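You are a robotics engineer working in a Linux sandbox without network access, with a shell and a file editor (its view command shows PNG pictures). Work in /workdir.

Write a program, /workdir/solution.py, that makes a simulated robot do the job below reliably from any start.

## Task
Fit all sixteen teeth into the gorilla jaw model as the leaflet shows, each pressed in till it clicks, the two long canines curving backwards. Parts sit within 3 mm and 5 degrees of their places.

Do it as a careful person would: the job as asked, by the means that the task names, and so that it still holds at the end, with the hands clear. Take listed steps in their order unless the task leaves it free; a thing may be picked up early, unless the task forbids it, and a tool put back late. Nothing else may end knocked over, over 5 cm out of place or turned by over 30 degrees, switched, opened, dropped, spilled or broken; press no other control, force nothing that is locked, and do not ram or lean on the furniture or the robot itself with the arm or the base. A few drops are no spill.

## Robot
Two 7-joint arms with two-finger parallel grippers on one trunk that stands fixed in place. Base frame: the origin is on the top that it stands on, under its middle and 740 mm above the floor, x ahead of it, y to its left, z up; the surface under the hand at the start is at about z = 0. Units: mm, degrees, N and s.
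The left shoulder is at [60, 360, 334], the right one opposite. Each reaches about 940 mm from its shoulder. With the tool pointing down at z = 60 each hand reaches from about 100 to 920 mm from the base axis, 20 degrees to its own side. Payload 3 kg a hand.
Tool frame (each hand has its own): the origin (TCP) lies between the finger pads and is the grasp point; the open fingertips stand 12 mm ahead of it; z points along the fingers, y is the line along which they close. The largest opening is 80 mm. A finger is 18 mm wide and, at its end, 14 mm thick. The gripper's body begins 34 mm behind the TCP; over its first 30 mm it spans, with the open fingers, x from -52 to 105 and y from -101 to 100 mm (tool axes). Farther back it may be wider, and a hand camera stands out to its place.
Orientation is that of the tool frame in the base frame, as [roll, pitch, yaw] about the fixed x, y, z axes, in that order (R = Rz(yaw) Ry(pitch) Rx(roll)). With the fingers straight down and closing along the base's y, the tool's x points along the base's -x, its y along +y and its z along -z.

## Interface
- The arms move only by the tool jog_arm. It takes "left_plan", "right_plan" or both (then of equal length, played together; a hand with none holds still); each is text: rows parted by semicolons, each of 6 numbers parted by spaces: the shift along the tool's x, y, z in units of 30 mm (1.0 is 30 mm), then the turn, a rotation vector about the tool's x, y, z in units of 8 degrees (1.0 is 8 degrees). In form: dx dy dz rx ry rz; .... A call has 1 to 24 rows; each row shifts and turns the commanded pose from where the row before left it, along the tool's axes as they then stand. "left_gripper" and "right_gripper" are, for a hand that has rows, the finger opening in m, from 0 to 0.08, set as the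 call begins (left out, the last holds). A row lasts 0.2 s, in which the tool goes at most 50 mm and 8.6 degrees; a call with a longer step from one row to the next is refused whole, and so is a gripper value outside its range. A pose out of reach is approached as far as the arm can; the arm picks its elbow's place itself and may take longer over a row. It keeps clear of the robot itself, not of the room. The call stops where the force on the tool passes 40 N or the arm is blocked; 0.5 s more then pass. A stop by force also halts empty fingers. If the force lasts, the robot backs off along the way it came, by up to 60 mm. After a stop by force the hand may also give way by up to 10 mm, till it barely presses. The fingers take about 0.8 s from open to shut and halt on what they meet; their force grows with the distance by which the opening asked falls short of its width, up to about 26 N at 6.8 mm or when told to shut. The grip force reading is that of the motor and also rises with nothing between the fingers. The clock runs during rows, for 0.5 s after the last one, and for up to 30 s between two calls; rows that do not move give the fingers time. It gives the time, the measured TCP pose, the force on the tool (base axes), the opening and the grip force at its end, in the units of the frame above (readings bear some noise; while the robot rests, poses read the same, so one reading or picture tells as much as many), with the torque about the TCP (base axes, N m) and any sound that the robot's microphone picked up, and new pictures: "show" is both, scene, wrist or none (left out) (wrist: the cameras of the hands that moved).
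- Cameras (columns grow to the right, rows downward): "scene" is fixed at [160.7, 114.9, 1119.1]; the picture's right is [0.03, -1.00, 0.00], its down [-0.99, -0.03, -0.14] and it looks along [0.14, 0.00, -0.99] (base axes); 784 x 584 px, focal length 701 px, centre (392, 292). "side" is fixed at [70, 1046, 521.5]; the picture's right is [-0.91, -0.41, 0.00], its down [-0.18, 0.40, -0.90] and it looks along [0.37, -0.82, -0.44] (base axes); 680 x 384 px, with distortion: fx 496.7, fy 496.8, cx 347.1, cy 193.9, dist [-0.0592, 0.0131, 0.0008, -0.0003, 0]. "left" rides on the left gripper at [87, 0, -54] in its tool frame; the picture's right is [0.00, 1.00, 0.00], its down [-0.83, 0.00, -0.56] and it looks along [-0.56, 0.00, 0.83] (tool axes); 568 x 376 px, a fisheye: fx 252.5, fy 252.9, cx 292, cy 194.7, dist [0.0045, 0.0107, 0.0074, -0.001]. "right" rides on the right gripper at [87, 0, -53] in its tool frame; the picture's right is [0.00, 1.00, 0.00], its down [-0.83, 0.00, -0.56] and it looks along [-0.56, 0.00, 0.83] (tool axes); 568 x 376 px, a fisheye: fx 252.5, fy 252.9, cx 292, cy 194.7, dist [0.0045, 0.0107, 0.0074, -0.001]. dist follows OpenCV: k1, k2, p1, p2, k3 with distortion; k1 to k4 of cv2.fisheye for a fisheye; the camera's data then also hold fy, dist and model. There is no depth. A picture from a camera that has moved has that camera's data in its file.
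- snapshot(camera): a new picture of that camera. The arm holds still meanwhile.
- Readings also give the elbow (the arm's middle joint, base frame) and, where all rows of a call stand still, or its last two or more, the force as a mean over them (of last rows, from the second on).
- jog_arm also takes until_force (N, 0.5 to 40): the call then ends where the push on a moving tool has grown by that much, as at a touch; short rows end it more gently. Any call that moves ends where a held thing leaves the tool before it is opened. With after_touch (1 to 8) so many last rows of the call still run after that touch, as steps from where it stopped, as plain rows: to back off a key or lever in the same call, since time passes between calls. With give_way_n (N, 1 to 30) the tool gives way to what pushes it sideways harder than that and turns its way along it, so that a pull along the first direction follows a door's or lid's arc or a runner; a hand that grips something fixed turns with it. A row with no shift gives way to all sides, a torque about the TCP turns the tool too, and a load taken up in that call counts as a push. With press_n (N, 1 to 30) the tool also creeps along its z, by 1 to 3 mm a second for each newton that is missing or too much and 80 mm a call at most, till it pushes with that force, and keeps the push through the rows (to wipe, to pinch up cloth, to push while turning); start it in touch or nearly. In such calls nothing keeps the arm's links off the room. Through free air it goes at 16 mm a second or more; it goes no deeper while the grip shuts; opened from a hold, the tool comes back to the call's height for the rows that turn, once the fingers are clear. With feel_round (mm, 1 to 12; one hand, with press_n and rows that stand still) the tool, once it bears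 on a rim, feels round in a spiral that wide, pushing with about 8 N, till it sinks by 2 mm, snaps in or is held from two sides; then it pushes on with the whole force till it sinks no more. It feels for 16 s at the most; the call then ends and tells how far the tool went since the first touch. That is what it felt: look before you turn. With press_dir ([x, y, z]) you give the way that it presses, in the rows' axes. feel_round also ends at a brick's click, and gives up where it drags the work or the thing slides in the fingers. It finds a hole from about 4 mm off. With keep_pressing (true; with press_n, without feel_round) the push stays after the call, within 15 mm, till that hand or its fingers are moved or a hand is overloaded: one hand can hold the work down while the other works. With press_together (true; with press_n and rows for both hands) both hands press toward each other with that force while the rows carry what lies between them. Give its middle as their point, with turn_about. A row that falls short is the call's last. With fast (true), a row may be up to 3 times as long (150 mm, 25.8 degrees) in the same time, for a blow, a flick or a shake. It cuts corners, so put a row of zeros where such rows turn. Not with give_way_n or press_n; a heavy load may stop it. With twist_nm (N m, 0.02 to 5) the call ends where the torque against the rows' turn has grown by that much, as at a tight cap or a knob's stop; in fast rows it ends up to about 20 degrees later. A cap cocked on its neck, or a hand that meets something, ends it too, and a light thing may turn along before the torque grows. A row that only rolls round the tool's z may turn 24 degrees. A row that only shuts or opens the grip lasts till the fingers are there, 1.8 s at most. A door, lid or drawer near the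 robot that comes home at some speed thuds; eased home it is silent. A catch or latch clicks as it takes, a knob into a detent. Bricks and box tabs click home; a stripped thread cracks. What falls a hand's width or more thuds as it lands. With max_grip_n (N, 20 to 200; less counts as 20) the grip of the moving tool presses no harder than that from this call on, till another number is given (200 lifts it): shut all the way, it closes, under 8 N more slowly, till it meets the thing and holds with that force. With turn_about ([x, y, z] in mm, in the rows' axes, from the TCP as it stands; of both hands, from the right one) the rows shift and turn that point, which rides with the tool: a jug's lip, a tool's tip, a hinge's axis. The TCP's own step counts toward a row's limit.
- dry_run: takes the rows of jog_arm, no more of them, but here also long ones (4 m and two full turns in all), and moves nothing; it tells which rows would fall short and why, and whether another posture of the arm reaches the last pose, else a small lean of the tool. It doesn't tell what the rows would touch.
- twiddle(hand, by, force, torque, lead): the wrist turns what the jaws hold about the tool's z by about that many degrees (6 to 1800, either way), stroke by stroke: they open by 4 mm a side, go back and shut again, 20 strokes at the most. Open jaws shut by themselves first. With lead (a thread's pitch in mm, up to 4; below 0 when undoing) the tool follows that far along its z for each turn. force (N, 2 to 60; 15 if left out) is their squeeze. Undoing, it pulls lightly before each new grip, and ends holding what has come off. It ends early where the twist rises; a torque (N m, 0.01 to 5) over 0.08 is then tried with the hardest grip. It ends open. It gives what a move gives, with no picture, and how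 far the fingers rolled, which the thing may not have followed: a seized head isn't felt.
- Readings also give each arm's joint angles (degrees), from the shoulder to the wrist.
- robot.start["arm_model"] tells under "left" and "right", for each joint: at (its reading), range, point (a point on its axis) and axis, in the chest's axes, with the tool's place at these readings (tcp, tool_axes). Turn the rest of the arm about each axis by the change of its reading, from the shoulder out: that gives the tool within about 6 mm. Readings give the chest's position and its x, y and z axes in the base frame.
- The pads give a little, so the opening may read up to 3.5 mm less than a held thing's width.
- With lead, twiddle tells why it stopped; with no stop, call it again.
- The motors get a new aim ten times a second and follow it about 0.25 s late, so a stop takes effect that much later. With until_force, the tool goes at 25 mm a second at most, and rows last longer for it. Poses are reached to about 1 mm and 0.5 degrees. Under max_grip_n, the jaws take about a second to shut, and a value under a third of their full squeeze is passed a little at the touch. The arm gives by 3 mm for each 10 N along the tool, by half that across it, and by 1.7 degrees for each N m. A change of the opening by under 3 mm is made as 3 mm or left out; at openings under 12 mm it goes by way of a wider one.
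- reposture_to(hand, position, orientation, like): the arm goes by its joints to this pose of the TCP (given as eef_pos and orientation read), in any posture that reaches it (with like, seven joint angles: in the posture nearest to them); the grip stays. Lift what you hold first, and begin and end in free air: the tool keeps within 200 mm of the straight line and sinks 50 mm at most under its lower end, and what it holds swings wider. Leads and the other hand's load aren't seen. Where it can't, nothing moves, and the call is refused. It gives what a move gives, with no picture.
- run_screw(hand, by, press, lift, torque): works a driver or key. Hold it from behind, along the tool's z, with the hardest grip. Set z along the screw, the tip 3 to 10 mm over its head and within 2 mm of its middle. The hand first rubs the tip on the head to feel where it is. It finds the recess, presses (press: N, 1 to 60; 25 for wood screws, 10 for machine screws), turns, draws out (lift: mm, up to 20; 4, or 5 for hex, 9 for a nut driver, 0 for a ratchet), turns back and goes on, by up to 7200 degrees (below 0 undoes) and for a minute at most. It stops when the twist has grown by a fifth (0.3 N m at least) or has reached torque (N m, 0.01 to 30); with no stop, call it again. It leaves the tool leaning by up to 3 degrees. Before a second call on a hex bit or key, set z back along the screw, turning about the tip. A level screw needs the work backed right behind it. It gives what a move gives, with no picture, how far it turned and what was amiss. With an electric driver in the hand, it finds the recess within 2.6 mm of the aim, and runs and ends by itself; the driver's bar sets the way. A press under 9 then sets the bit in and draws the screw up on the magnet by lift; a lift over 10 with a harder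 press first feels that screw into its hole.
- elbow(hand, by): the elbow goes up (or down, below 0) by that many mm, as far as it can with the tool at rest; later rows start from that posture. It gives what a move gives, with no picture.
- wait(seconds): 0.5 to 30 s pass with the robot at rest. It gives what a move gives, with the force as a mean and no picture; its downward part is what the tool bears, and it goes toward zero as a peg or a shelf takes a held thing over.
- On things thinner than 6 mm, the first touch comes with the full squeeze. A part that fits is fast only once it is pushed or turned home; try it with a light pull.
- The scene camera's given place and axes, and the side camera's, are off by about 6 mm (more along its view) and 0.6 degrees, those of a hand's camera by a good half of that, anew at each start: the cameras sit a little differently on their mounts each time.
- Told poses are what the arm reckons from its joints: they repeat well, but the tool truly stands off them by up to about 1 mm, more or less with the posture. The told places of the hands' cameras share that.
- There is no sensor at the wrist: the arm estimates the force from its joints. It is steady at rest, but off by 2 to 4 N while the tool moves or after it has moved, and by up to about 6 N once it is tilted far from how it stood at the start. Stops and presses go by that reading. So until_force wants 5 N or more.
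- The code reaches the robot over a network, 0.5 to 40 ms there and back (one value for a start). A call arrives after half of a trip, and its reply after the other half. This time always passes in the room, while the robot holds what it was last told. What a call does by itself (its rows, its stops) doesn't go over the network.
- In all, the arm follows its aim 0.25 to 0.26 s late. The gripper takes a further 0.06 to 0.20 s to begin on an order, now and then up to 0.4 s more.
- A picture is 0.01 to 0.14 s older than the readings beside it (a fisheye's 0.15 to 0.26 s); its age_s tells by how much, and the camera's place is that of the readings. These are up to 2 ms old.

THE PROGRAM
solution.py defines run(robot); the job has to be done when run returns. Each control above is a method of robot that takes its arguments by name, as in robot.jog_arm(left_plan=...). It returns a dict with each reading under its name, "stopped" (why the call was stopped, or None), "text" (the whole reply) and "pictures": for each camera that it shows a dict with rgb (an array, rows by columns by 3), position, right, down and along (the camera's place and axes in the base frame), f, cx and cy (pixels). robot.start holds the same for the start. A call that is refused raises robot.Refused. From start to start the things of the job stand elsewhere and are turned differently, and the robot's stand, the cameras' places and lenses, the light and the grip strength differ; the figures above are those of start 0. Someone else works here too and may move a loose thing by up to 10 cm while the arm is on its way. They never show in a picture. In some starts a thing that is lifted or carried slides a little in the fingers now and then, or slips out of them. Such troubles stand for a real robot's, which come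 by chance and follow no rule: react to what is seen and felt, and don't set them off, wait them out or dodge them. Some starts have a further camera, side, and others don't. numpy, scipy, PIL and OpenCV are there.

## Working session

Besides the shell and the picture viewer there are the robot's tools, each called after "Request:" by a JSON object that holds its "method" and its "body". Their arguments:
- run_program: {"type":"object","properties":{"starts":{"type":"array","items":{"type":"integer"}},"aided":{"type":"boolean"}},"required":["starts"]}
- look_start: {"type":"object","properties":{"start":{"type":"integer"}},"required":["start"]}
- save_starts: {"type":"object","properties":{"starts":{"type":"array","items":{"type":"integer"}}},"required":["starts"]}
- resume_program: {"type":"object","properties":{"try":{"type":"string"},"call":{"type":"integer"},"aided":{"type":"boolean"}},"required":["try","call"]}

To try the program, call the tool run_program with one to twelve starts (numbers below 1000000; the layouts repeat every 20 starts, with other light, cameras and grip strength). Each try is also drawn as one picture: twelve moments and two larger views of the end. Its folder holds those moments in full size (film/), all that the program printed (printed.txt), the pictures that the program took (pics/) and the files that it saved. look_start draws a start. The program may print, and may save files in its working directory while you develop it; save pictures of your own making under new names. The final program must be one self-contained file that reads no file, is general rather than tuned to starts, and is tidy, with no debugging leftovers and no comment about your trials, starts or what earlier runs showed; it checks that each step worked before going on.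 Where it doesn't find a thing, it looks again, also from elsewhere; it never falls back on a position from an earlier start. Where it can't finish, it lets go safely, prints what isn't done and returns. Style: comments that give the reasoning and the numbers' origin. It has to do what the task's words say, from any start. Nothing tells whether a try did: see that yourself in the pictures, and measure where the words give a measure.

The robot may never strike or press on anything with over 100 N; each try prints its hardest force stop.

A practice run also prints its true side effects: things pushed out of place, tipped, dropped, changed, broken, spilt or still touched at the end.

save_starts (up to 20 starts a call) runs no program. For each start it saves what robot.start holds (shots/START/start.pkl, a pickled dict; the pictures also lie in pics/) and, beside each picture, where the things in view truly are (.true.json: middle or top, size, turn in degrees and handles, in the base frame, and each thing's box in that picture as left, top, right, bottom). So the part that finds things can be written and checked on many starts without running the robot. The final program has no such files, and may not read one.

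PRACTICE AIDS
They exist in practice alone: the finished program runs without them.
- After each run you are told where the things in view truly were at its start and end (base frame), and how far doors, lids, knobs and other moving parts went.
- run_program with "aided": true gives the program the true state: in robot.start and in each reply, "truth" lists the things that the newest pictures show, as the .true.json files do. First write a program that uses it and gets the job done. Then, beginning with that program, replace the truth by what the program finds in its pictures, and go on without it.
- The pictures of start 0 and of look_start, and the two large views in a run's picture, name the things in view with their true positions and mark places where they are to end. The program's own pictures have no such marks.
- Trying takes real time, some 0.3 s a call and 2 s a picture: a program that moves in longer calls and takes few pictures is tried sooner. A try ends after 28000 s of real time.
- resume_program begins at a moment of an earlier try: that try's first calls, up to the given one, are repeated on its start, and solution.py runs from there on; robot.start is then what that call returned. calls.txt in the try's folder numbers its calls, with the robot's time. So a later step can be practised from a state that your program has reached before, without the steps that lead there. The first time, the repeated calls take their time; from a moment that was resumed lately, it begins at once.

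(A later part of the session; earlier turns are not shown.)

```bash
cd /workdir; cat src/e_arm.py src/f_world.py
```

```text
# ---------------------------------------------------------------- arms

# The hand as boxes in the tool frame, mirrored in y: x from, x to, y from, y to,
# z from, z to, and the berth that each keeps. The sizes are the robot's stated
# ones, with the outline that its cameras show of it. The fingers' y is counted
# from the pad's face.
FINGERS = np.array([[-9, 9, 0, 14.5, -8, 12.5, 1],
                    [-10, 10, 0, 21, -16, -8, 2],
                    [-11, 11, 0, 27, -34, -16, 2]], float)
HAND = np.array([[-20, 20, -102, 102, -110, -34, 3],     # body
                 [-52, -20, -17, 17, -80, -43, 3],       # block opposite the camera
                 [77, 98, -13, 13, -82, -47, 4],         # camera, in two steps
                 [98, 111, -13, 13, -82, -60, 4],
                 [20, 91, -13, 13, -100, -65, 4],        # its stalk
                 [-22, 22, -97, 97, -152, -110, 8],      # button pad and cable
                 [-46, 46, -46, 46, -290, -110, 10]], float)  # last link
CORNERS = np.array(list(itertools.product((0, 1), (2, 3), (4, 5))))
# Balls round the wrist, three places on the forearm and the elbow, berth included.
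LINK_SHARES = np.array([0, .25, .5, .75, 1])[:, None]
LINK_RADII = np.array([80, 100, 100, 90, 105])
WRIST = 210.   # from the TCP back to the wrist's middle
TRAVEL = 145.  # TCP height for going about: a held root then clears the rami (94) and the canines


def hand_boxes(shut, gap):
    """The hand's boxes while the fingers move between two openings."""
    return np.vstack([FINGERS + np.array([0, 0, shut, gap, 0, 0, 0]) / 2, HAND])


def underside(boxes, R):
    """How far the hand, berths included, reaches below its TCP."""
    corners = boxes[:, CORNERS]
    heights = corners[..., 0] * R[2, 0] - abs(corners[..., 1] * R[2, 1]) + corners[..., 2] * R[2, 2]
    return (boxes[:, 6] - heights.min(1)).max()


def hand_room(obstacles, boxes, R, p):
    """Least room, beyond its berths, between the hand and obstacles (rows of x, y, z, radius).

    Nothing here overhangs, so where the hand has room it can also come straight down.
    """
    if underside(boxes, R) > p[2]:
        return -99.
    local = (obstacles[:, :3] - p) @ R
    near = (abs(local - (30, 0, -140)) - obstacles[:, 3:] < (110, 130, 180)).all(1)
    x, y, z = local[near].T[..., None]
    dx = np.maximum(np.maximum(boxes[:, 0] - x, x - boxes[:, 1]), 0)
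    dy = np.maximum(np.maximum(boxes[:, 2] - abs(y), abs(y) - boxes[:, 3]), 0)
    dz = np.maximum(np.maximum(boxes[:, 4] - z, z - boxes[:, 5]), 0)
    return (np.sqrt(dx * dx + dy * dy + dz * dz) - boxes[:, 6] - obstacles[near, 3:]).min(initial=20.)


def link_room(obstacles, balls):
    """The same for the wrist, the forearm and the elbow."""
    low = (balls[..., 2] - LINK_RADII).min()
    near = obstacles[obstacles[:, 2] + obstacles[:, 3] > low - 30]
    return (length(balls[..., None, :] - near[:, :3]) - LINK_RADII[:, None] - near[:, 3]).min(initial=low)


class Arm:
    """One arm: its kinematics, from the model that the robot gives, and its moves."""

    def __init__(self, robot, name, readings):
        self.robot, self.name, self.readings = robot, name, readings
        self.side = 1 if name == "left" else -1
        model = robot.start["arm_model"][name]
        chest_R, chest_p = np.array(readings["chest axes"]).T, np.array(readings["chest position"])
        self.zero = np.array(model["at"])
        self.low, self.high = np.array(model["range"]).T
        self.points = np.array(model["point"]) @ chest_R.T + chest_p
        self.axes = unit(np.array(model["axis"]) @ chest_R.T)
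        self.cross = np.array([np.cross(np.eye(3), axis) for axis in self.axes])
        self.tcp = chest_R @ model["tcp"] + chest_p
        self.tool = Rotation.from_matrix(chest_R @ np.array(model["tool_axes"]).T).as_matrix()
        self.shoulder = self.points[0]
        self.aim = R, p = self.pose()
        self.eye = (robot.start["pictures"][name]["position"] - p) @ R  # its camera's told place, in the tool frame
        self.mount = np.zeros(6)  # how the camera truly sits, see View
        self.mat = None           # the mat's colour in the camera's first picture; later ones may not show it
        self.load = None          # the stop at which it shut on a tooth, till it opens again
        self.clicks = 0           # how many the microphone has picked up during this arm's moves
        self.balked = []          # places of the wrist to which the robot wouldn't go

    def read(self, name):
        return np.array(self.readings[f"{self.name}_{name}"], float)

    def pose(self):
        return Rotation.from_euler("xyz", self.read("orientation"), degrees=True).as_matrix(), self.read("eef_pos")

    def chain(self, q):
        """Tool poses, joint points and joint axes for many rows of joint angles."""
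        angle = np.radians(q - self.zero)[..., None, None]
        steps = np.eye(3) + np.sin(angle) * self.cross + (1 - np.cos(angle)) * (self.cross @ self.cross)
        R, shift = np.tile(np.eye(3), (len(q), 1, 1)), np.zeros((len(q), 3))
        points, axes = np.empty((2, len(q), 7, 3))
        for i in range(7):
            points[:, i], axes[:, i] = R @ self.points[i] + shift, R @ self.axes[i]
            R = R @ steps[:, i]
            shift = points[:, i] - R @ self.points[i]
        return R @ self.tool, R @ self.tcp + shift, points, axes

    def balls(self, q):
        points = self.chain(np.atleast_2d(q))[2]
        return points[:, 4:5] + LINK_SHARES * (points[:, 3:4] - points[:, 4:5])

    def strain(self, q):
        """A posture's cost and its slope: joints near their ends, or the elbow swung aside."""
        below, above = np.exp((self.low - q) / 10), np.exp((q - self.high) / 10)
        swing = np.array([0, 0, 1, 0, .3, 0, 0]) / 70 ** 2
        return (4 * (below + above) + swing * q * q).sum(-1), .4 * (above - below) + 2 * swing * q

    def postures(self, R, p):
        """Three first guesses for each tool pose: elbow up, and swung to either side."""
        q = np.repeat([[0., 0, 0, 130, 0, 50, 0], [-45, 25, 45, 130, -30, 40, 0],
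                       [45, 25, -45, 130, 30, 40, 0]], len(p), 0)
        R, p = np.tile(R, (3, 1, 1)), np.tile(p, (3, 1))
        q[:, 0] -= self.side * bearing((p - WRIST * R[:, :, 2] - self.shoulder).T)  # the arms mirror each other
        rest = self.chain(q)[0].transpose(0, 2, 1) @ R
        roll = -self.side * np.degrees(np.arctan2(rest[:, 1, 0] - rest[:, 0, 1], rest[:, 0, 0] + rest[:, 1, 1]))
        middle = (self.low[6] + self.high[6]) / 2
        q[:, 6] = (roll - middle + 180) % 360 - 180 + middle
        return q

    def solve(self, R, p, near=None):
        """Joint angles and their strain (inf: out of reach) for many tool poses."""
        count = len(p)
        q = self.postures(R, p) if near is None else near
        R, p = np.tile(R, (len(q) // count, 1, 1)), np.tile(p, (len(q) // count, 1))
        for step in range(30):
            q = np.clip(q, self.low, self.high)
            now_R, now_p, points, axes = self.chain(q)
            error = np.hstack([(p - now_p) / 300, np.cross(now_R, R, axis=1).sum(2) / 2])
            J = np.concatenate([np.cross(axes, now_p[:, None] - points) / 300, axes], 2)
            # The spare joint is spent on easing the strain, save in the last steps.
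            ease = np.clip(-12 * self.strain(q)[1], -.15, .15) * (step < 26)
            need = error - (ease[:, None] @ J)[:, 0]
            weights = np.linalg.solve(J.transpose(0, 2, 1) @ J + 1e-3 * np.eye(6), need[..., None])
            change = np.degrees((J @ weights)[..., 0] + ease)
            q = q + change / np.maximum(1, abs(change).max(1, keepdims=True) / 20)
        # The robot's own moves want a few degrees to spare in each joint.
        good = (abs(error).max(1) < 2e-3) & (np.minimum(q - self.low, self.high - q).min(1) > 4)
        good &= (now_R * R).sum((1, 2)) > 2
        strain = np.where(good, self.strain(q)[0], np.inf).reshape(-1, count)
        best = strain.argmin(0)
        return q.reshape(-1, count, 7)[best, np.arange(count)], strain.min(0)

    def above(self, R, p):
        """The TCP's place at the height of travel, where the wrist is level with the shoulders.

        The arm can't fold it nearer its own than 345 mm, and keeps it 285 mm from the other.
        """
        for shoulder, least in ((self.shoulder, 345), (self.shoulder * (1, -1, 1), 285)):
            out = (p - WRIST * R[..., 2] - shoulder) * (1, 1, 0)
            p = p + (np.maximum(least - length(out), 0) * (p[..., 2] < TRAVEL - 1))[..., None] * unit(out)
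        return np.maximum(p, (-np.inf, -np.inf, TRAVEL))

    def note(self, reply, R, p):
        """Keep the readings and the commanded pose, from which the next rows start."""
        self.readings.update(reply)
        self.clicks += "snap" in str(reply.get("heard"))
        self.aim = self.pose() if reply["stopped"] else (R, p)
        return reply

    def confirm(self, reply):
        """A move through free air has to end where it was meant to."""
        (R, p), (aim_R, aim_p) = self.pose(), self.aim
        if reply["stopped"] or length(p - aim_p) > 4 or length(turn_of(R.T @ aim_R)) > 3:
            if not reply["stopped"]:
                self.balked.append(aim_p - WRIST * aim_R[:, 2])
            self.aim = R, p
            raise Setback("the tooth slipped out" if self.load and not self.holding()
                          else f"the {self.name} arm didn't get to its aim")

    def move(self, R, p, step=30., gap=None, rest=0, **options):
        """Go straight to a pose, by step mm a row; gap sets the fingers as the move begins."""
        from_R, from_p = self.aim
        spin = turn_of(from_R.T @ R)
        count = int(max(length(p - from_p) / step, length(spin) / 6)) + 1
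        rows = [np.r_[(from_R @ turn(spin * i / count)).T @ (p - from_p) / 30, spin / 8] / count
                for i in range(count)] + [np.zeros(6)] * rest
        if gap is not None:
            options[f"{self.name}_gripper"] = float(np.clip(gap, 0, 80)) / 1000
        for first in range(0, len(rows), 24):
            plan = ";".join(" ".join(f"{v:.5f}" for v in row) for row in rows[first:first + 24])
            reply = self.note(self.robot.jog_arm(**{f"{self.name}_plan": plan}, **options), R, p)
            if reply["stopped"]:
                break
        return reply

    def reach(self, R, p, **options):
        self.confirm(self.move(R, p, **options))

    def shift(self, by, **options):
        return self.move(self.aim[0], self.aim[1] + by, **options)

    def grip(self, gap):
        self.shift(np.zeros(3), gap=gap, rest=4)  # a second of still rows, for the fingers
        return float(self.read("finger_gap"))

    def release(self, gap):
        self.grip(gap)
        self.load = None

    def holding(self):
        return self.load is not None and self.read("finger_gap") > 8  # an incisor, the thinnest, reads 14

    def look(self):
        self.readings.update(self.robot.snapshot(camera=self.name))
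        (R, p), gap = self.pose(), float(self.read("finger_gap"))
        # The camera is fast to the tool, whereas its told place strays from the tool's with the posture.
        view = View(dict(self.readings["pictures"][self.name], position=p + R @ self.eye), self.mount, self.mat)
        self.mat = view.mat
        finger = hand_boxes(gap, gap)[:len(FINGERS), :6].reshape(-1, 3, 2).transpose(0, 2, 1) + [[-2, 0, -2], [2, 3, 2]]
        view.hand = [(R, p, np.vstack([finger, np.sort(finger * (1, -1, 1), 1)]))]
        if self.holding():
            view.hand.append(self.load.hold.tooth(self.load.tooth.kind, R, p).solid(1))
        return view

    def swing(self, q, pose=None):
        """Go to joint angles, in pieces so short that the robot's own way is the straight one."""
        start = self.read("joint angles")
        count = 4 * (int((abs(q - start) / [50, 50, 60, 50, 90, 60, 170]).max()) + 1)
        way = start + np.linspace(0, 1, count + 1)[1:, None] * (q - start)
        poses = list(zip(*self.chain(way)[:2]))
        poses[-1] = pose or poses[-1]
        for last in range(3, count, 4):
            R, p = poses[last]
            angles = Rotation.from_matrix(R).as_euler("xyz", degrees=True)
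            try:
                self.confirm(self.note(self.robot.reposture_to(
                    hand=self.name, position=p.tolist(), orientation=angles.tolist(), like=way[last].tolist()), R, p))
            except self.robot.Refused:  # too near the robot itself; led by rows, the arm swings its elbow aside
                for R, p in poses[last - 3:last + 1]:
                    self.reach(R, p)


# ---------------------------------------------------------------- what is where

def padded(points, radius):
    return np.c_[points, np.full(len(points), radius)]


def post(x, y, radius, height):
    return padded(grid([x], [y], np.arange(0, height, 25)), radius)


JAW_SKIN = np.vstack([box_skin(*block, 5) for block in Jaw.BLOCKS])
RACK_SKIN = box_skin(*Rack.BLOCKS[0], 5)
# The scene camera's foot and its rod, which leans back, and the arms' bases.
FURNITURE = np.vstack([post(10, 0, 65, 110), padded(np.linspace((10, 0, 100), (-90, 0, 900), 33), 25),
                       post(25, 360, 115, 60), post(25, -360, 115, 60)])
WALL = padded(grid([30, 80, 130], np.arange(-800, 801, 25), [20, 60, 100]), 30)  # along the far edge, from its face


class World:
    """What the pictures have shown so far."""

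    def __init__(self, jaw, racks, leaflet):
        self.jaw, self.racks, self.leaflet = jaw, racks, leaflet
        self.teeth = []    # loose ones, lying or standing
        self.strays = []   # x, y, z and radius of what may be a tooth but wasn't made out
        self.fitted = []   # sockets whose tooth has clicked
        self.span = [jaw.p[1], jaw.p[1]]  # from where to where in y the mat has been seen
        self.edge = leaflet.p[0] + Leaflet.DEPTH  # the wall is no nearer than the back of the leaflet's stand
        self.furniture, self.finder = np.vstack([FURNITURE, WALL + (self.edge, 0, 0, 0)]), Finder()

    def fitted_teeth(self):
        return [self.jaw.seated(socket) for socket in self.fitted]

    def open_sockets(self, kind):
        return [socket for socket in self.jaw.holes if socket.kind == kind and socket not in self.fitted]

    @property
    def fixtures(self):
        return [self.jaw, *self.racks]

    def widen(self, view):
        cells = grid(np.arange(-900, 901, 15), np.arange(200, 561, 15), [0])[:, [1, 0, 2]].reshape(-1, 25, 3)
        mat = (sample(view.shows["mat"], view.project(cells)) > .9) & view.frames(cells) & (view.sight(cells) > .4)
        seen = np.r_[self.span, cells[mat.sum(1) > 5, 0, 1]]
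        self.span = [seen.min(), seen.max()]

    def on_table(self, points, margin=0.):
        """On the mat and before the wall, but off the arms' bases and the camera's post."""
        x, y = points[..., 0], points[..., 1]
        return ((x > 70) & (x < self.edge + 30 - 2 * margin) & (y > self.span[0] + margin) & (y < self.span[1] - margin)
                & (np.hypot(x - 25, abs(y) - 360) > 130))

    def holder(self, tooth):
        """The fixture and the hole that a tooth stands in, if any."""
        for fixture in self.fixtures if tooth.tilt < 30 else ():
            for hole in fixture.holes:
                off = tooth.p - fixture.place([hole.x, hole.y, fixture.SEAT])
                if length(off[:2]) < 7 and -4 < off[2] < 14:
                    return fixture, hole
        return None, None

    def empty(self, fixture, without=None):
        """Its holes that have no tooth in or on them."""
        parts = np.vstack([padded(t.skin(), 12) for t in self.teeth if t is not without]
                          + [np.reshape(self.strays, (-1, 4))])
        return [hole for hole in fixture.holes if hole not in self.fitted and not (
            length(parts[:, :3] - fixture.place([hole.x, hole.y, fixture.TOP + 6])) < parts[:, 3]).any()]

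    def solids(self):
        """What may hide a tooth or a rim, for blocked()."""
        crowns = [(t.R, t.p, np.array([[np.r_[-t.shape.half, 0], np.r_[t.shape.half, 17]]]))
                  for t in self.fitted_teeth()]
        return [(rz(f.yaw), f.p, f.BLOCKS) for f in self.fixtures] + crowns

    def pale_solids(self):
        """What looks like a loose tooth and isn't: the rami, the fitted teeth, the leaflet."""
        rami = (rz(self.jaw.yaw), self.jaw.p, Jaw.BLOCKS[4:] + [[-4], [4]])
        board = (rz(self.leaflet.yaw) @ ry(30), self.leaflet.p, np.array([[[-12, -232, -30], [200, 232, 320]]]))
        return [rami, board] + [tooth.solid(2) for tooth in self.fitted_teeth()]

    def floors(self, view, pixel):
        """Heights of what a tooth at this pixel may lie on."""
        tops = {0.} if not any(f.covers(view.on_level(pixel, f.BLOCKS[0, 1, 2]), -25) for f in self.fixtures) else set()
        for fixture in self.fixtures:
            tops |= {high[2] for low, high in fixture.BLOCKS[:4]
                     if inside(fixture.local(view.on_level(pixel, high[2] + 12))[:2], low, high, 5)}
        return sorted(tops) or [0.]

    def standing(self, view, pixel):
        """Teeth that could stand in a hole at this pixel; any kind in a hole that wasn't read."""
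        guesses = []
        for fixture in self.fixtures:
            holes = [hole for hole in fixture.holes if hole not in self.fitted]
            if fixture is not self.jaw:
                unread = {tuple(place) for place in Rack.PLACES} - {(hole.x, hole.y) for hole in holes}
                holes += [Hole(kind, x, y, yaw) for x, y in unread for kind in ORDER for yaw in (0, 90)]
            seen = fixture.local(view.on_level(pixel, fixture.TOP + 12))[:2]
            guesses += [fixture.seated(hole, flip).moved(np.eye(3), proud * UP)
                        for hole in holes if length(seen - (hole.x, hole.y)) < 20
                        for flip in ((0, 180) if hole.kind == "canine" else (0,)) for proud in (0, 3, 7)]
        return guesses

    def has_room(self, tooth):
        """No tooth reaches into a fixture but by its root into a hole, and none floats beside one."""
        skin, borne = tooth.skin()[(tooth.shape.skin[:, 2] > 0) | (tooth.tilt > 30)], not tooth.floor
        for fixture in self.fixtures:
            local = fixture.local(skin)[:, None]
            if ((local > fixture.BLOCKS[:, 0] + 4) & (local < fixture.BLOCKS[:, 1] - 4)).all(-1).any():
                return False
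            borne |= any(high[2] == tooth.floor and inside(fixture.local(tooth.middle)[:2], low, high, 3)
                         for low, high in fixture.BLOCKS)
        return bool(borne)

    def obstacles(self, without=None):
        """Everything to keep clear of, as rows of x, y, z and radius."""
        teeth = [tooth for tooth in self.teeth + self.fitted_teeth() if tooth is not without]
        return np.vstack([self.furniture, padded(self.leaflet.place(Leaflet.SKIN), 12),
                          padded(self.jaw.place(JAW_SKIN), .5), np.reshape(self.strays, (-1, 4))]
                         + [padded(rack.place(RACK_SKIN), .5) for rack in self.racks]
                         + [padded(tooth.skin(), .5) for tooth in teeth])

    def take_in(self, view):
        """Bring the loose teeth up to date with a picture."""
        self.widen(view)
        solids, known = self.solids(), []
        for tooth in [t for t in self.teeth if view.frames(t.p, -30) and view.sight(t.p) > FAINT - .1]:
            plain, support = view.plain(tooth, solids), Sketch(view, tooth).support(view.evidence)[1]
            if plain > .8 and support < .15:  # it should show and doesn't: it has been moved
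                self.teeth.remove(tooth)
            elif tooth.trust > .8 * view.sight(tooth.p) * plain ** 2 and (plain <= .8 or support > .45):
                known.append(tooth)  # this picture can't better it
        found, strays = self.finder.find(view, self, known)
        for tooth in found:
            same = [t for t in self.teeth if length(t.middle - tooth.middle) < 15 and t not in known]
            if tooth.trust > .6 or all(tooth.trust > .8 * t.trust for t in same):
                tooth.failures = max([t.failures for t in same], default=0)
                self.teeth = [t for t in self.teeth if t not in same] + [tooth]
        self.strays = [s for s in self.strays if view.sight(s[:3]) < FAINT or not view.frames(s[:3], 30)
                       or blocked(view.p, s[None, :3], solids + view.hand)[0]] + strays
        self.strays = [s for s in self.strays if all(length(t.skin() - s[:3]).min() > 12 for t in self.teeth)]
        # A hole that a tooth hid from the start is of that tooth's kind.
        for rack, tooth in itertools.product(self.racks, [t for t in found if t.tilt < 30 and t.trust > .5]):
            x, y = place = Rack.PLACES[length(Rack.PLACES - rack.local(tooth.p)[:2]).argmin()]
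            if length(place - rack.local(tooth.p)[:2]) < 5 and all((h.x, h.y) != (x, y) for h in rack.holes):
                rack.holes.append(Hole(tooth.kind, x, y, round((bearing(tooth.R[:, 0]) - rack.yaw) / 90) % 2 * 90))
```

```bash
cd /workdir; cat src/g_plan.py
```

```text
# ---------------------------------------------------------------- planning

HOVER = 50.  # a grip is aimed from a picture taken this much higher: over all loose teeth
PARK = np.array([380., 620., 330.])  # beside the racks and out of the scene camera's view


@dataclass(eq=False)
class Hold:
    """A way to hold a tooth: the tool's pose in the tooth's frame, and the width between the pads."""
    R: np.ndarray
    p: np.ndarray
    width: float
    cost: float = 0.

    @classmethod
    def of(cls, tooth, R, p, cost):
        """The hold of a tool at this pose, once it is centred on what its pads will meet."""
        local = (tooth.shape.vertices @ tooth.R.T + tooth.p - p) @ R
        across = local[(abs(local[:, 0]) < 10) & (local[:, 2] < 12), 1]
        p = p + R[:, 1] * (across.max() + across.min()) / 2
        return cls(tooth.R.T @ R, (p - tooth.p) @ tooth.R, np.ptp(across), cost)

    def tool(self, tooth):
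        return tooth.R @ self.R, tooth.R @ self.p + tooth.p

    def tooth(self, kind, R, p):
        return Tooth(kind, R @ self.R.T, p - R @ self.R.T @ self.p)


@dataclass(eq=False)
class Stop:
    """A pose to grip, let go or look from. Costs are in units of an awkward posture."""
    R: np.ndarray
    p: np.ndarray
    cost: float
    hold: Hold = None
    slack: float = 4.         # each finger opens by this much
    tooth: Tooth = None       # the tooth as it is, or is to be, at rest there
    fixture: Fixture = None
    hole: Hole = None
    drop: float = 0.          # it is let go this much higher
    way: np.ndarray = None    # the stroke that drags it from there
    arm: Arm = None
    q: np.ndarray = None      # joint angles at the height of travel above it

    @property
    def gap(self):
        return self.hold.width + 2 * self.slack if self.hold else 80.

    def boxes(self):
        return hand_boxes(self.hold.width if self.hold else 80., self.gap)


def looking(point, distance, azimuth, slope):
    """The tool pose from which its camera, at (87, 0, -54) and turned by 34 degrees, looks at a point."""
    R = rz(azimuth) @ ry(slope - 56) @ DOWN
    return R, point - R @ (np.array([87, 0, -54]) + distance * np.array([-.56, 0, .83]))


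def leaning_holds(tooth):
    """Across a lying crown, the hand leaning over from the crown's side with its camera up.

    The more it leans now, the less it has to lean the other way to stand the tooth
    up. Past 50 degrees the gripper's body meets the table.
    """
    heading = rz(bearing(tooth.R[:, 2]))
    for lean in range(20, 51, 5):
        R, p = heading @ ry(lean) @ DOWN, tooth.middle + 3 * heading[:, 0]
        p[2] = max(p[2] + 2, tooth.floor + underside(FINGERS, R) + .3)
        yield Hold.of(tooth, R, p, 1. * (lean > 45))


def upright_holds(tooth):
    """From behind a standing crown, closing across the row that it is meant for.

    At 15 mm over the neck the fingertips stay 3 mm off the rack; a canine's tip
    also has to stay off the gripper's body. A shift along the row gives a
    neighbour room, for a finger is wider than an incisor. A lean along the row
    is for sockets so near the robot that an upright hand can't get there.
    """
    height, across = 15.5 if tooth.kind == "canine" else 15., 0 if tooth.kind == "incisor" else 90
    for yaw, shift, lean in itertools.product((across, across + 180), (0, -3, 3, -6.5, 6.5), (0, -20, 20)):
        row = tooth.R @ rz(yaw)
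        R = row @ ry(lean) @ DOWN
        touch = tooth.p + row @ (shift, 0, height - 9 + abs(lean) / 8)  # 9 mm ahead of the TCP; a corner dips
        yield Hold.of(tooth, R, touch - 9 * R[:, 2], (abs(shift) + abs(lean)) / 5)


def level_holds(tooth):
    """Any grip on a lying tooth in which the pads meet it squarely enough, just to move it."""
    skin = np.vstack([tooth.skin(), tooth.shape.vertices @ tooth.R.T + tooth.p])
    widest = 31 if tooth.kind == "canine" else 45  # taken by its point, a canine spins out of the fingers
    for yaw, lean in itertools.product(range(0, 360, 10), (0, 30)):  # leaning helps at the ends of the reach
        R = rz(bearing(tooth.R[:, 2]) + yaw) @ ry(lean) @ DOWN
        lowest = max(tooth.floor + underside(FINGERS, R) + .5, skin[:, 2].max() - 29)
        for shift, height in itertools.product(range(-20, 21, 4), (lowest, lowest + 6)):
            p = np.r_[tooth.middle[:2], height] + shift * unit(R[:, 0] * (1, 1, 0))
            local = (skin - p) @ R
            local = local[(abs(local[:, 0]) < 10) & (local[:, 2] < 12)]
            if len(local) < 20:
                continue
            # Both contacts have to lie well within the pads and face each other; rubber holds a slope of 0.5.
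            one, other = (local[side * local[:, 1] > (side * local[:, 1]).max() - .6][:, ::2] for side in (1, -1))
            one, other = (touch[(abs(touch[:, 0]) < 7) & (touch[:, 1] < 10.5)] for touch in (one, other))
            skew = length(one[:, None] - other).min(initial=99) / np.ptp(local[:, 1])
            if skew < .5 and 9 < np.ptp(local[:, 1]) < widest:
                yield Hold.of(tooth, R, p, 5 * skew + abs(shift) / 8 + 1.5 * abs(R[:, 1] @ tooth.R[:, 2]) + lean / 40)


def grips(tooth, holds):
    """With room for the error of a picture on either side, or with little of it where things are tight."""
    return [Stop(*hold.tool(tooth), hold.cost + cost, hold, slack, tooth)
            for hold in holds for slack, cost in ((5.5, 0), (2.5, 1.5))]


def rack_stops(seats, hold):
    """Where to let go so that the root is in a hole and the tooth drops the last few mm by itself."""
    for rack, hole, flip, cost in seats:
        seat = rack.seated(hole, flip)
        back = -hold.tool(seat)[0][:, 2]
        lean = angle_between(back, UP)
        # The root's taper lets the tooth lean too, which spares the hand as much.
        for ease in (0, 7, 14) if lean > 20 else (0,):
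            tooth = seat.turned(turn(ease * unit(np.cross(back, UP) + 1e-9)), seat.p)
            R, p = hold.tool(tooth)
            drop = max(3 + ease / 4, Rack.TOP + rack.p[2] + 1 + underside(hand_boxes(0, 40)[:3], R) - p[2])
            if drop < seat.shape.depth - 6:
                # Centre the part of the root that is just inside the rim.
                by = drop * UP + (drop + 2) * tooth.R[:, 2] * (1, 1, 0)
                yield Stop(R, p + by, cost + ease / 6 + drop / 8 + max(lean - ease - 30, 0) / 10,
                           hold, 4., seat, rack, hole, drop)


def spot_stops(spots, hold):
    return [Stop(*hold.tool(spot), cost, hold, 4., spot) for spot, cost in spots]


class Planner:
    """Picks, among the ways to make a move, the one with the most room and the easiest postures."""

    def __init__(self, world, arms):
        self.world, self.arms = world, arms
        self.chance, self.whim = np.random.default_rng(0), np.zeros(13)
        self.doubt = 0    # how many setbacks there have been in a row
        self.daring = 0.  # by how much the berths are cut, once a close look has made things surer
        self.parked = {}  # for each arm, the other one at rest, as obstacles
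        for arm, other in zip(arms, arms[::-1]):
            p = PARK * (1, other.side, 1)
            other.rest = Stop(DOWN, p, 0., arm=other, q=other.solve(DOWN[None], p[None])[0][0])
            hand = padded(p + grid([0], [-50, 50], [70]), 70)
            column = post(*other.shoulder[:2], 90, 600)
            self.parked[arm] = np.vstack([np.c_[other.balls(other.rest.q)[0], LINK_RADII - 15], hand, column,
                                          np.r_[other.shoulder, 165]])  # the robot keeps a wrist 240 mm from it

    def rethink(self):
        """After a setback chance has a say in the costs, or the same plan would fail the same way."""
        self.doubt, self.whim = self.doubt + 1, self.chance.normal(size=13)

    def reachable(self, stops, arms, without=None):
        """The cheaper stops, once for each arm that can come down on them, with the cost of that added."""
        obstacles, result = self.world.obstacles(without), []
        rooms = [hand_room(obstacles, stop.boxes(), stop.R, stop.p) for stop in stops]
        stops = sorted((replace(stop, cost=stop.cost + np.exp(-room / 3))
                        for stop, room in zip(stops, rooms) if room >= -self.daring), key=lambda stop: stop.cost)
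        tall = obstacles[obstacles[:, 2] + obstacles[:, 3] > 45][::2]
        for arm in arms:
            found = []
            for first in range(0, len(stops), 250):
                if len(found) < 20:
                    found += self.postured(stops[first:first + 250], arm, np.vstack([tall, self.parked[arm]]))
            result += found
        return result

    def postured(self, stops, arm, obstacles):
        R, p = np.array([stop.R for stop in stops]), np.array([stop.p for stop in stops])
        # The stop itself, the place from which it is looked at, and the one where travel ends.
        hover, high = p + np.clip(TRAVEL - p[:, 2:], 0, HOVER) * UP, arm.above(R, p)
        low_q, low_strain = arm.solve(R, p)
        hover_q, hover_strain = arm.solve(R, hover, low_q)
        high_q, high_strain = arm.solve(R, high, hover_q)
        strain, balls = (low_strain + hover_strain + high_strain) / 3, np.array([arm.balls(low_q), arm.balls(high_q)])
        for i, stop in enumerate(stops):
            room = link_room(obstacles, balls[:, i]) if strain[i] < 7 else 0
            if room > 0 and all(hand_room(obstacles, stop.boxes(), stop.R, way) > 0
                                for way in (high[i], (2 * hover[i] + high[i]) / 3)):
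                whim = min(self.doubt, 4) / 2 * np.sin(self.whim @ np.r_[stop.R.ravel(), stop.p / 100, arm.side])
                shy = sum(4 * np.exp(-length(balls[:, i, 0] - place).min() / 60) for place in arm.balked)
                yield replace(stop, cost=stop.cost + strain[i] + 1.5 * np.exp(-room / 30) + whim + shy,
                              arm=arm, q=high_q[i])

    def effort(self, stop):
        """A stop's cost with that of getting there, so that a plan stays unless there is a reason."""
        R, p = stop.arm.aim
        return stop.cost + 2 * min(length(turn_of(R.T @ stop.R)) / 20, 1) + 2 * min(length((p - stop.p)[:2]) / 40, 1)

    def best(self, stops, arms):
        return min(self.reachable(stops, arms), key=self.effort, default=None)

    def onward(self, holds, targets, arms, tooth):
        """For each hold and arm, the cost of its best target."""
        puts = self.reachable([stop for hold in holds for stop in targets(hold)], arms, tooth)
        return {(put.hold, put.arm): put.cost for put in sorted(puts, key=lambda put: -put.cost)}

    def pairs(self, tooth, holds, targets, arms):
        """The grips on a tooth from which the same arm can go on to a target, with its cost added."""
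        takes = sorted(self.reachable(grips(tooth, holds(tooth)), arms, tooth), key=self.effort)
        for first in (0, 20, 40):
            batch = [take for arm in arms for take in [take for take in takes if take.arm is arm][first:first + 20]]
            onward = self.onward(dict.fromkeys(take.hold for take in batch), targets, arms, tooth)
            if found := [take for take in batch if (take.hold, take.arm) in onward]:
                break
        return [replace(take, cost=take.cost + onward[take.hold, take.arm]) for take in found]

    def socket_stops(self, kind, hold):
        """The next socket on either side. The camera should see it, past the teeth that are in."""
        jaw, solids = self.world.jaw, self.world.solids()
        free = self.world.open_sockets(kind)
        for i, socket in enumerate(free):
            if all(np.hypot(socket.x - s.x, socket.y - s.y) > 35 for s in free[:i]):
                for flip in SHAPES[kind].flips:
                    seat = jaw.seated(socket, flip)
                    R, p = hold.tool(seat)
                    rim = jaw.place(hole_border(jaw, socket)[0]) + UP
                    hidden = blocked(p + R @ (87, 0, -54) + 42 * UP, rim, solids).mean()
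                    yield Stop(R, p, 2 * hidden + i / 10, hold, 3.5, seat, jaw, socket)

    def seats(self, kind, without=None):
        """The empty rack holes from which some arm could take such a tooth to a socket, and at what cost."""
        seats = []
        for rack in self.world.racks:
            for hole in self.world.empty(rack, without):
                for flip in (0, 180) if hole.kind == kind else ():
                    if flip not in SHAPES[kind].flips[1:]:  # else it looks the same, and costs the same
                        cost = min((take.cost for take in self.deliveries(rack.seated(hole, flip))), default=np.inf)
                    seats.append((rack, hole, flip, cost))
        return [seat for seat in seats if seat[3] < np.inf]

    def deliveries(self, tooth):
        return self.pairs(tooth, upright_holds, partial(self.socket_stops, tooth.kind), self.arms)

    def clearings(self, near, without=None):
        """The nearest places on the table with room all round for a tooth and the fingers."""
        obstacles, places = self.world.obstacles(without), grid(np.arange(200, 641, 30), np.arange(-660, 661, 30), [0])
        obstacles = obstacles[obstacles[:, 2] < 150][::3]
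        room = (length(places[:, None, :2] - obstacles[:, :2]) - obstacles[:, 3]).min(1)
        cost = length(places[:, :2] - near[:2]) / 150 + np.maximum(90 - room, 0) / 20
        free = (room > 45) & self.world.on_table(places, 80) & ~np.any(
            [fixture.covers(places, 30) for fixture in self.world.fixtures], 0)
        return [(places[i], cost[i]) for i in np.argsort(cost) if free[i]]

    def spots(self, tooth):
        """Ways to lay a tooth on a clearing from which it can then be stood up with ease."""
        flat, seats, spots = tooth.moved(np.eye(3), -tooth.floor * UP), self.seats(tooth.kind, tooth), []
        options = [(replace(flat.turned(rz(heading), flat.middle), floor=0.), place, cost)
                   for place, cost in self.clearings(tooth.p, tooth)[:60:4] for heading in range(0, 360, 30)
                   if 30 < heading < 330 or length((place - tooth.middle)[:2]) > 45]  # not just as it lies
        options = [(t.moved(np.eye(3), (place - t.middle) * (1, 1, 0)), cost) for t, place, cost in options]
        onward = self.onward(list(leaning_holds(tooth)), partial(rack_stops, seats), self.arms, tooth)
        for arm in self.arms:
            cost, hold = min(((cost, hold) for (hold, by), cost in onward.items() if by is arm),
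                             key=lambda pair: pair[0] + pair[1].cost, default=(0, None))
            takes = self.reachable([Stop(*hold.tool(t), cost + more, hold, 12., t) for t, more in options]
                                   if hold else [], [arm], tooth)
            spots += [(take.tooth, take.cost) for take in sorted(takes, key=lambda take: take.cost)[:8]]
        return spots + [(spot, cost + 12) for spot, cost in options[::7]]  # else anywhere, to plan on from there

    def drags(self, tooth):
        """Where to set the shut fingers on a tooth that they can't get round, and which way to draw it."""
        obstacles, skin = self.world.obstacles(tooth), tooth.skin()
        tree, shut = cKDTree(obstacles[:, :3]), Hold(np.eye(3), np.zeros(3), 0.)

        def room(way):
            apart, nearest = tree.query(skin + way)
            return (apart - obstacles[nearest, 3]).min()

        ways = [rz(heading) @ (40, 0, 0) for heading in range(0, 360, 15)]
        ways = sorted((way for way in ways if min(room(share * way) for share in (.2, .4, .7, 1)) > 1.5),
                      key=lambda way: -room(way) - room(way / 4))[:3]
        top, stops = skin[skin[:, 2].argmax()], []
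        for way, yaw, (x, y) in itertools.product(ways, range(0, 360, 30), grid([-5, 0, 5], [-8, 0, 8])):
            R = rz(bearing(way) + yaw) @ DOWN
            p = top + R @ (x, y, -10)  # the fingertips 2 mm lower than its top
            if all(hand_room(obstacles, hand_boxes(0, 0), R, p + share * way) > 0 for share in (.3, .6, 1)):
                stops.append(Stop(R, p, np.hypot(x, y) / 5 - room(way) / 10, shut, 0., tooth, way=way))
        starts = self.reachable(stops, self.arms, tooth)
        ends = self.reachable([replace(stop, p=stop.p + stop.way) for stop in stops], self.arms, tooth)
        return [stop for stop in starts if any(end.R is stop.R and end.arm is stop.arm for end in ends)]

    def route(self, arm, goal):
        """Joint angles to pass so that the hand stays high and clear: straight, else by a lifted detour."""
        start, boxes = arm.read("joint angles"), hand_boxes(0, 80)
        obstacles = self.world.obstacles()
        obstacles = np.vstack([obstacles[obstacles[:, 2] + obstacles[:, 3] > 45][::2], self.parked[arm]])

        def rooms(q):
            R, p = arm.chain(q)[:2]
            return np.array([(hand_room(obstacles, boxes, *pose), link_room(obstacles, balls),
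                              pose[1][2] - TRAVEL + 30) for *pose, balls in zip(R, p, arm.balls(q))])

        least = np.minimum(rooms(np.array([start, goal])).min(0) - 3, (12, 5, 10))
        for size in np.r_[0, np.linspace(.3, 1.6, 120)]:
            # Leaning the shoulder back and folding the elbow draws the hand up and in.
            aside = size * (self.chance.normal(size=7) * (8, 6, 8, 8, 8, 12, 0) + (0, -14, 0, 8, 0, 0, 0))
            way = [start, goal] if size == 0 else [start, *np.clip([start + aside, goal + aside],
                                                                   arm.low + 6, arm.high - 6), goal]
            legs = (np.linspace(a, b, int((abs(b - a) / (3, 3, 3, 3, 6, 6, 10)).max()) + 2) for a, b in zip(way, way[1:]))
            if all((rooms(leg) >= least).all() for leg in legs):
                return way[1:]
        raise Setback(f"the {arm.name} arm finds no clear way")
```

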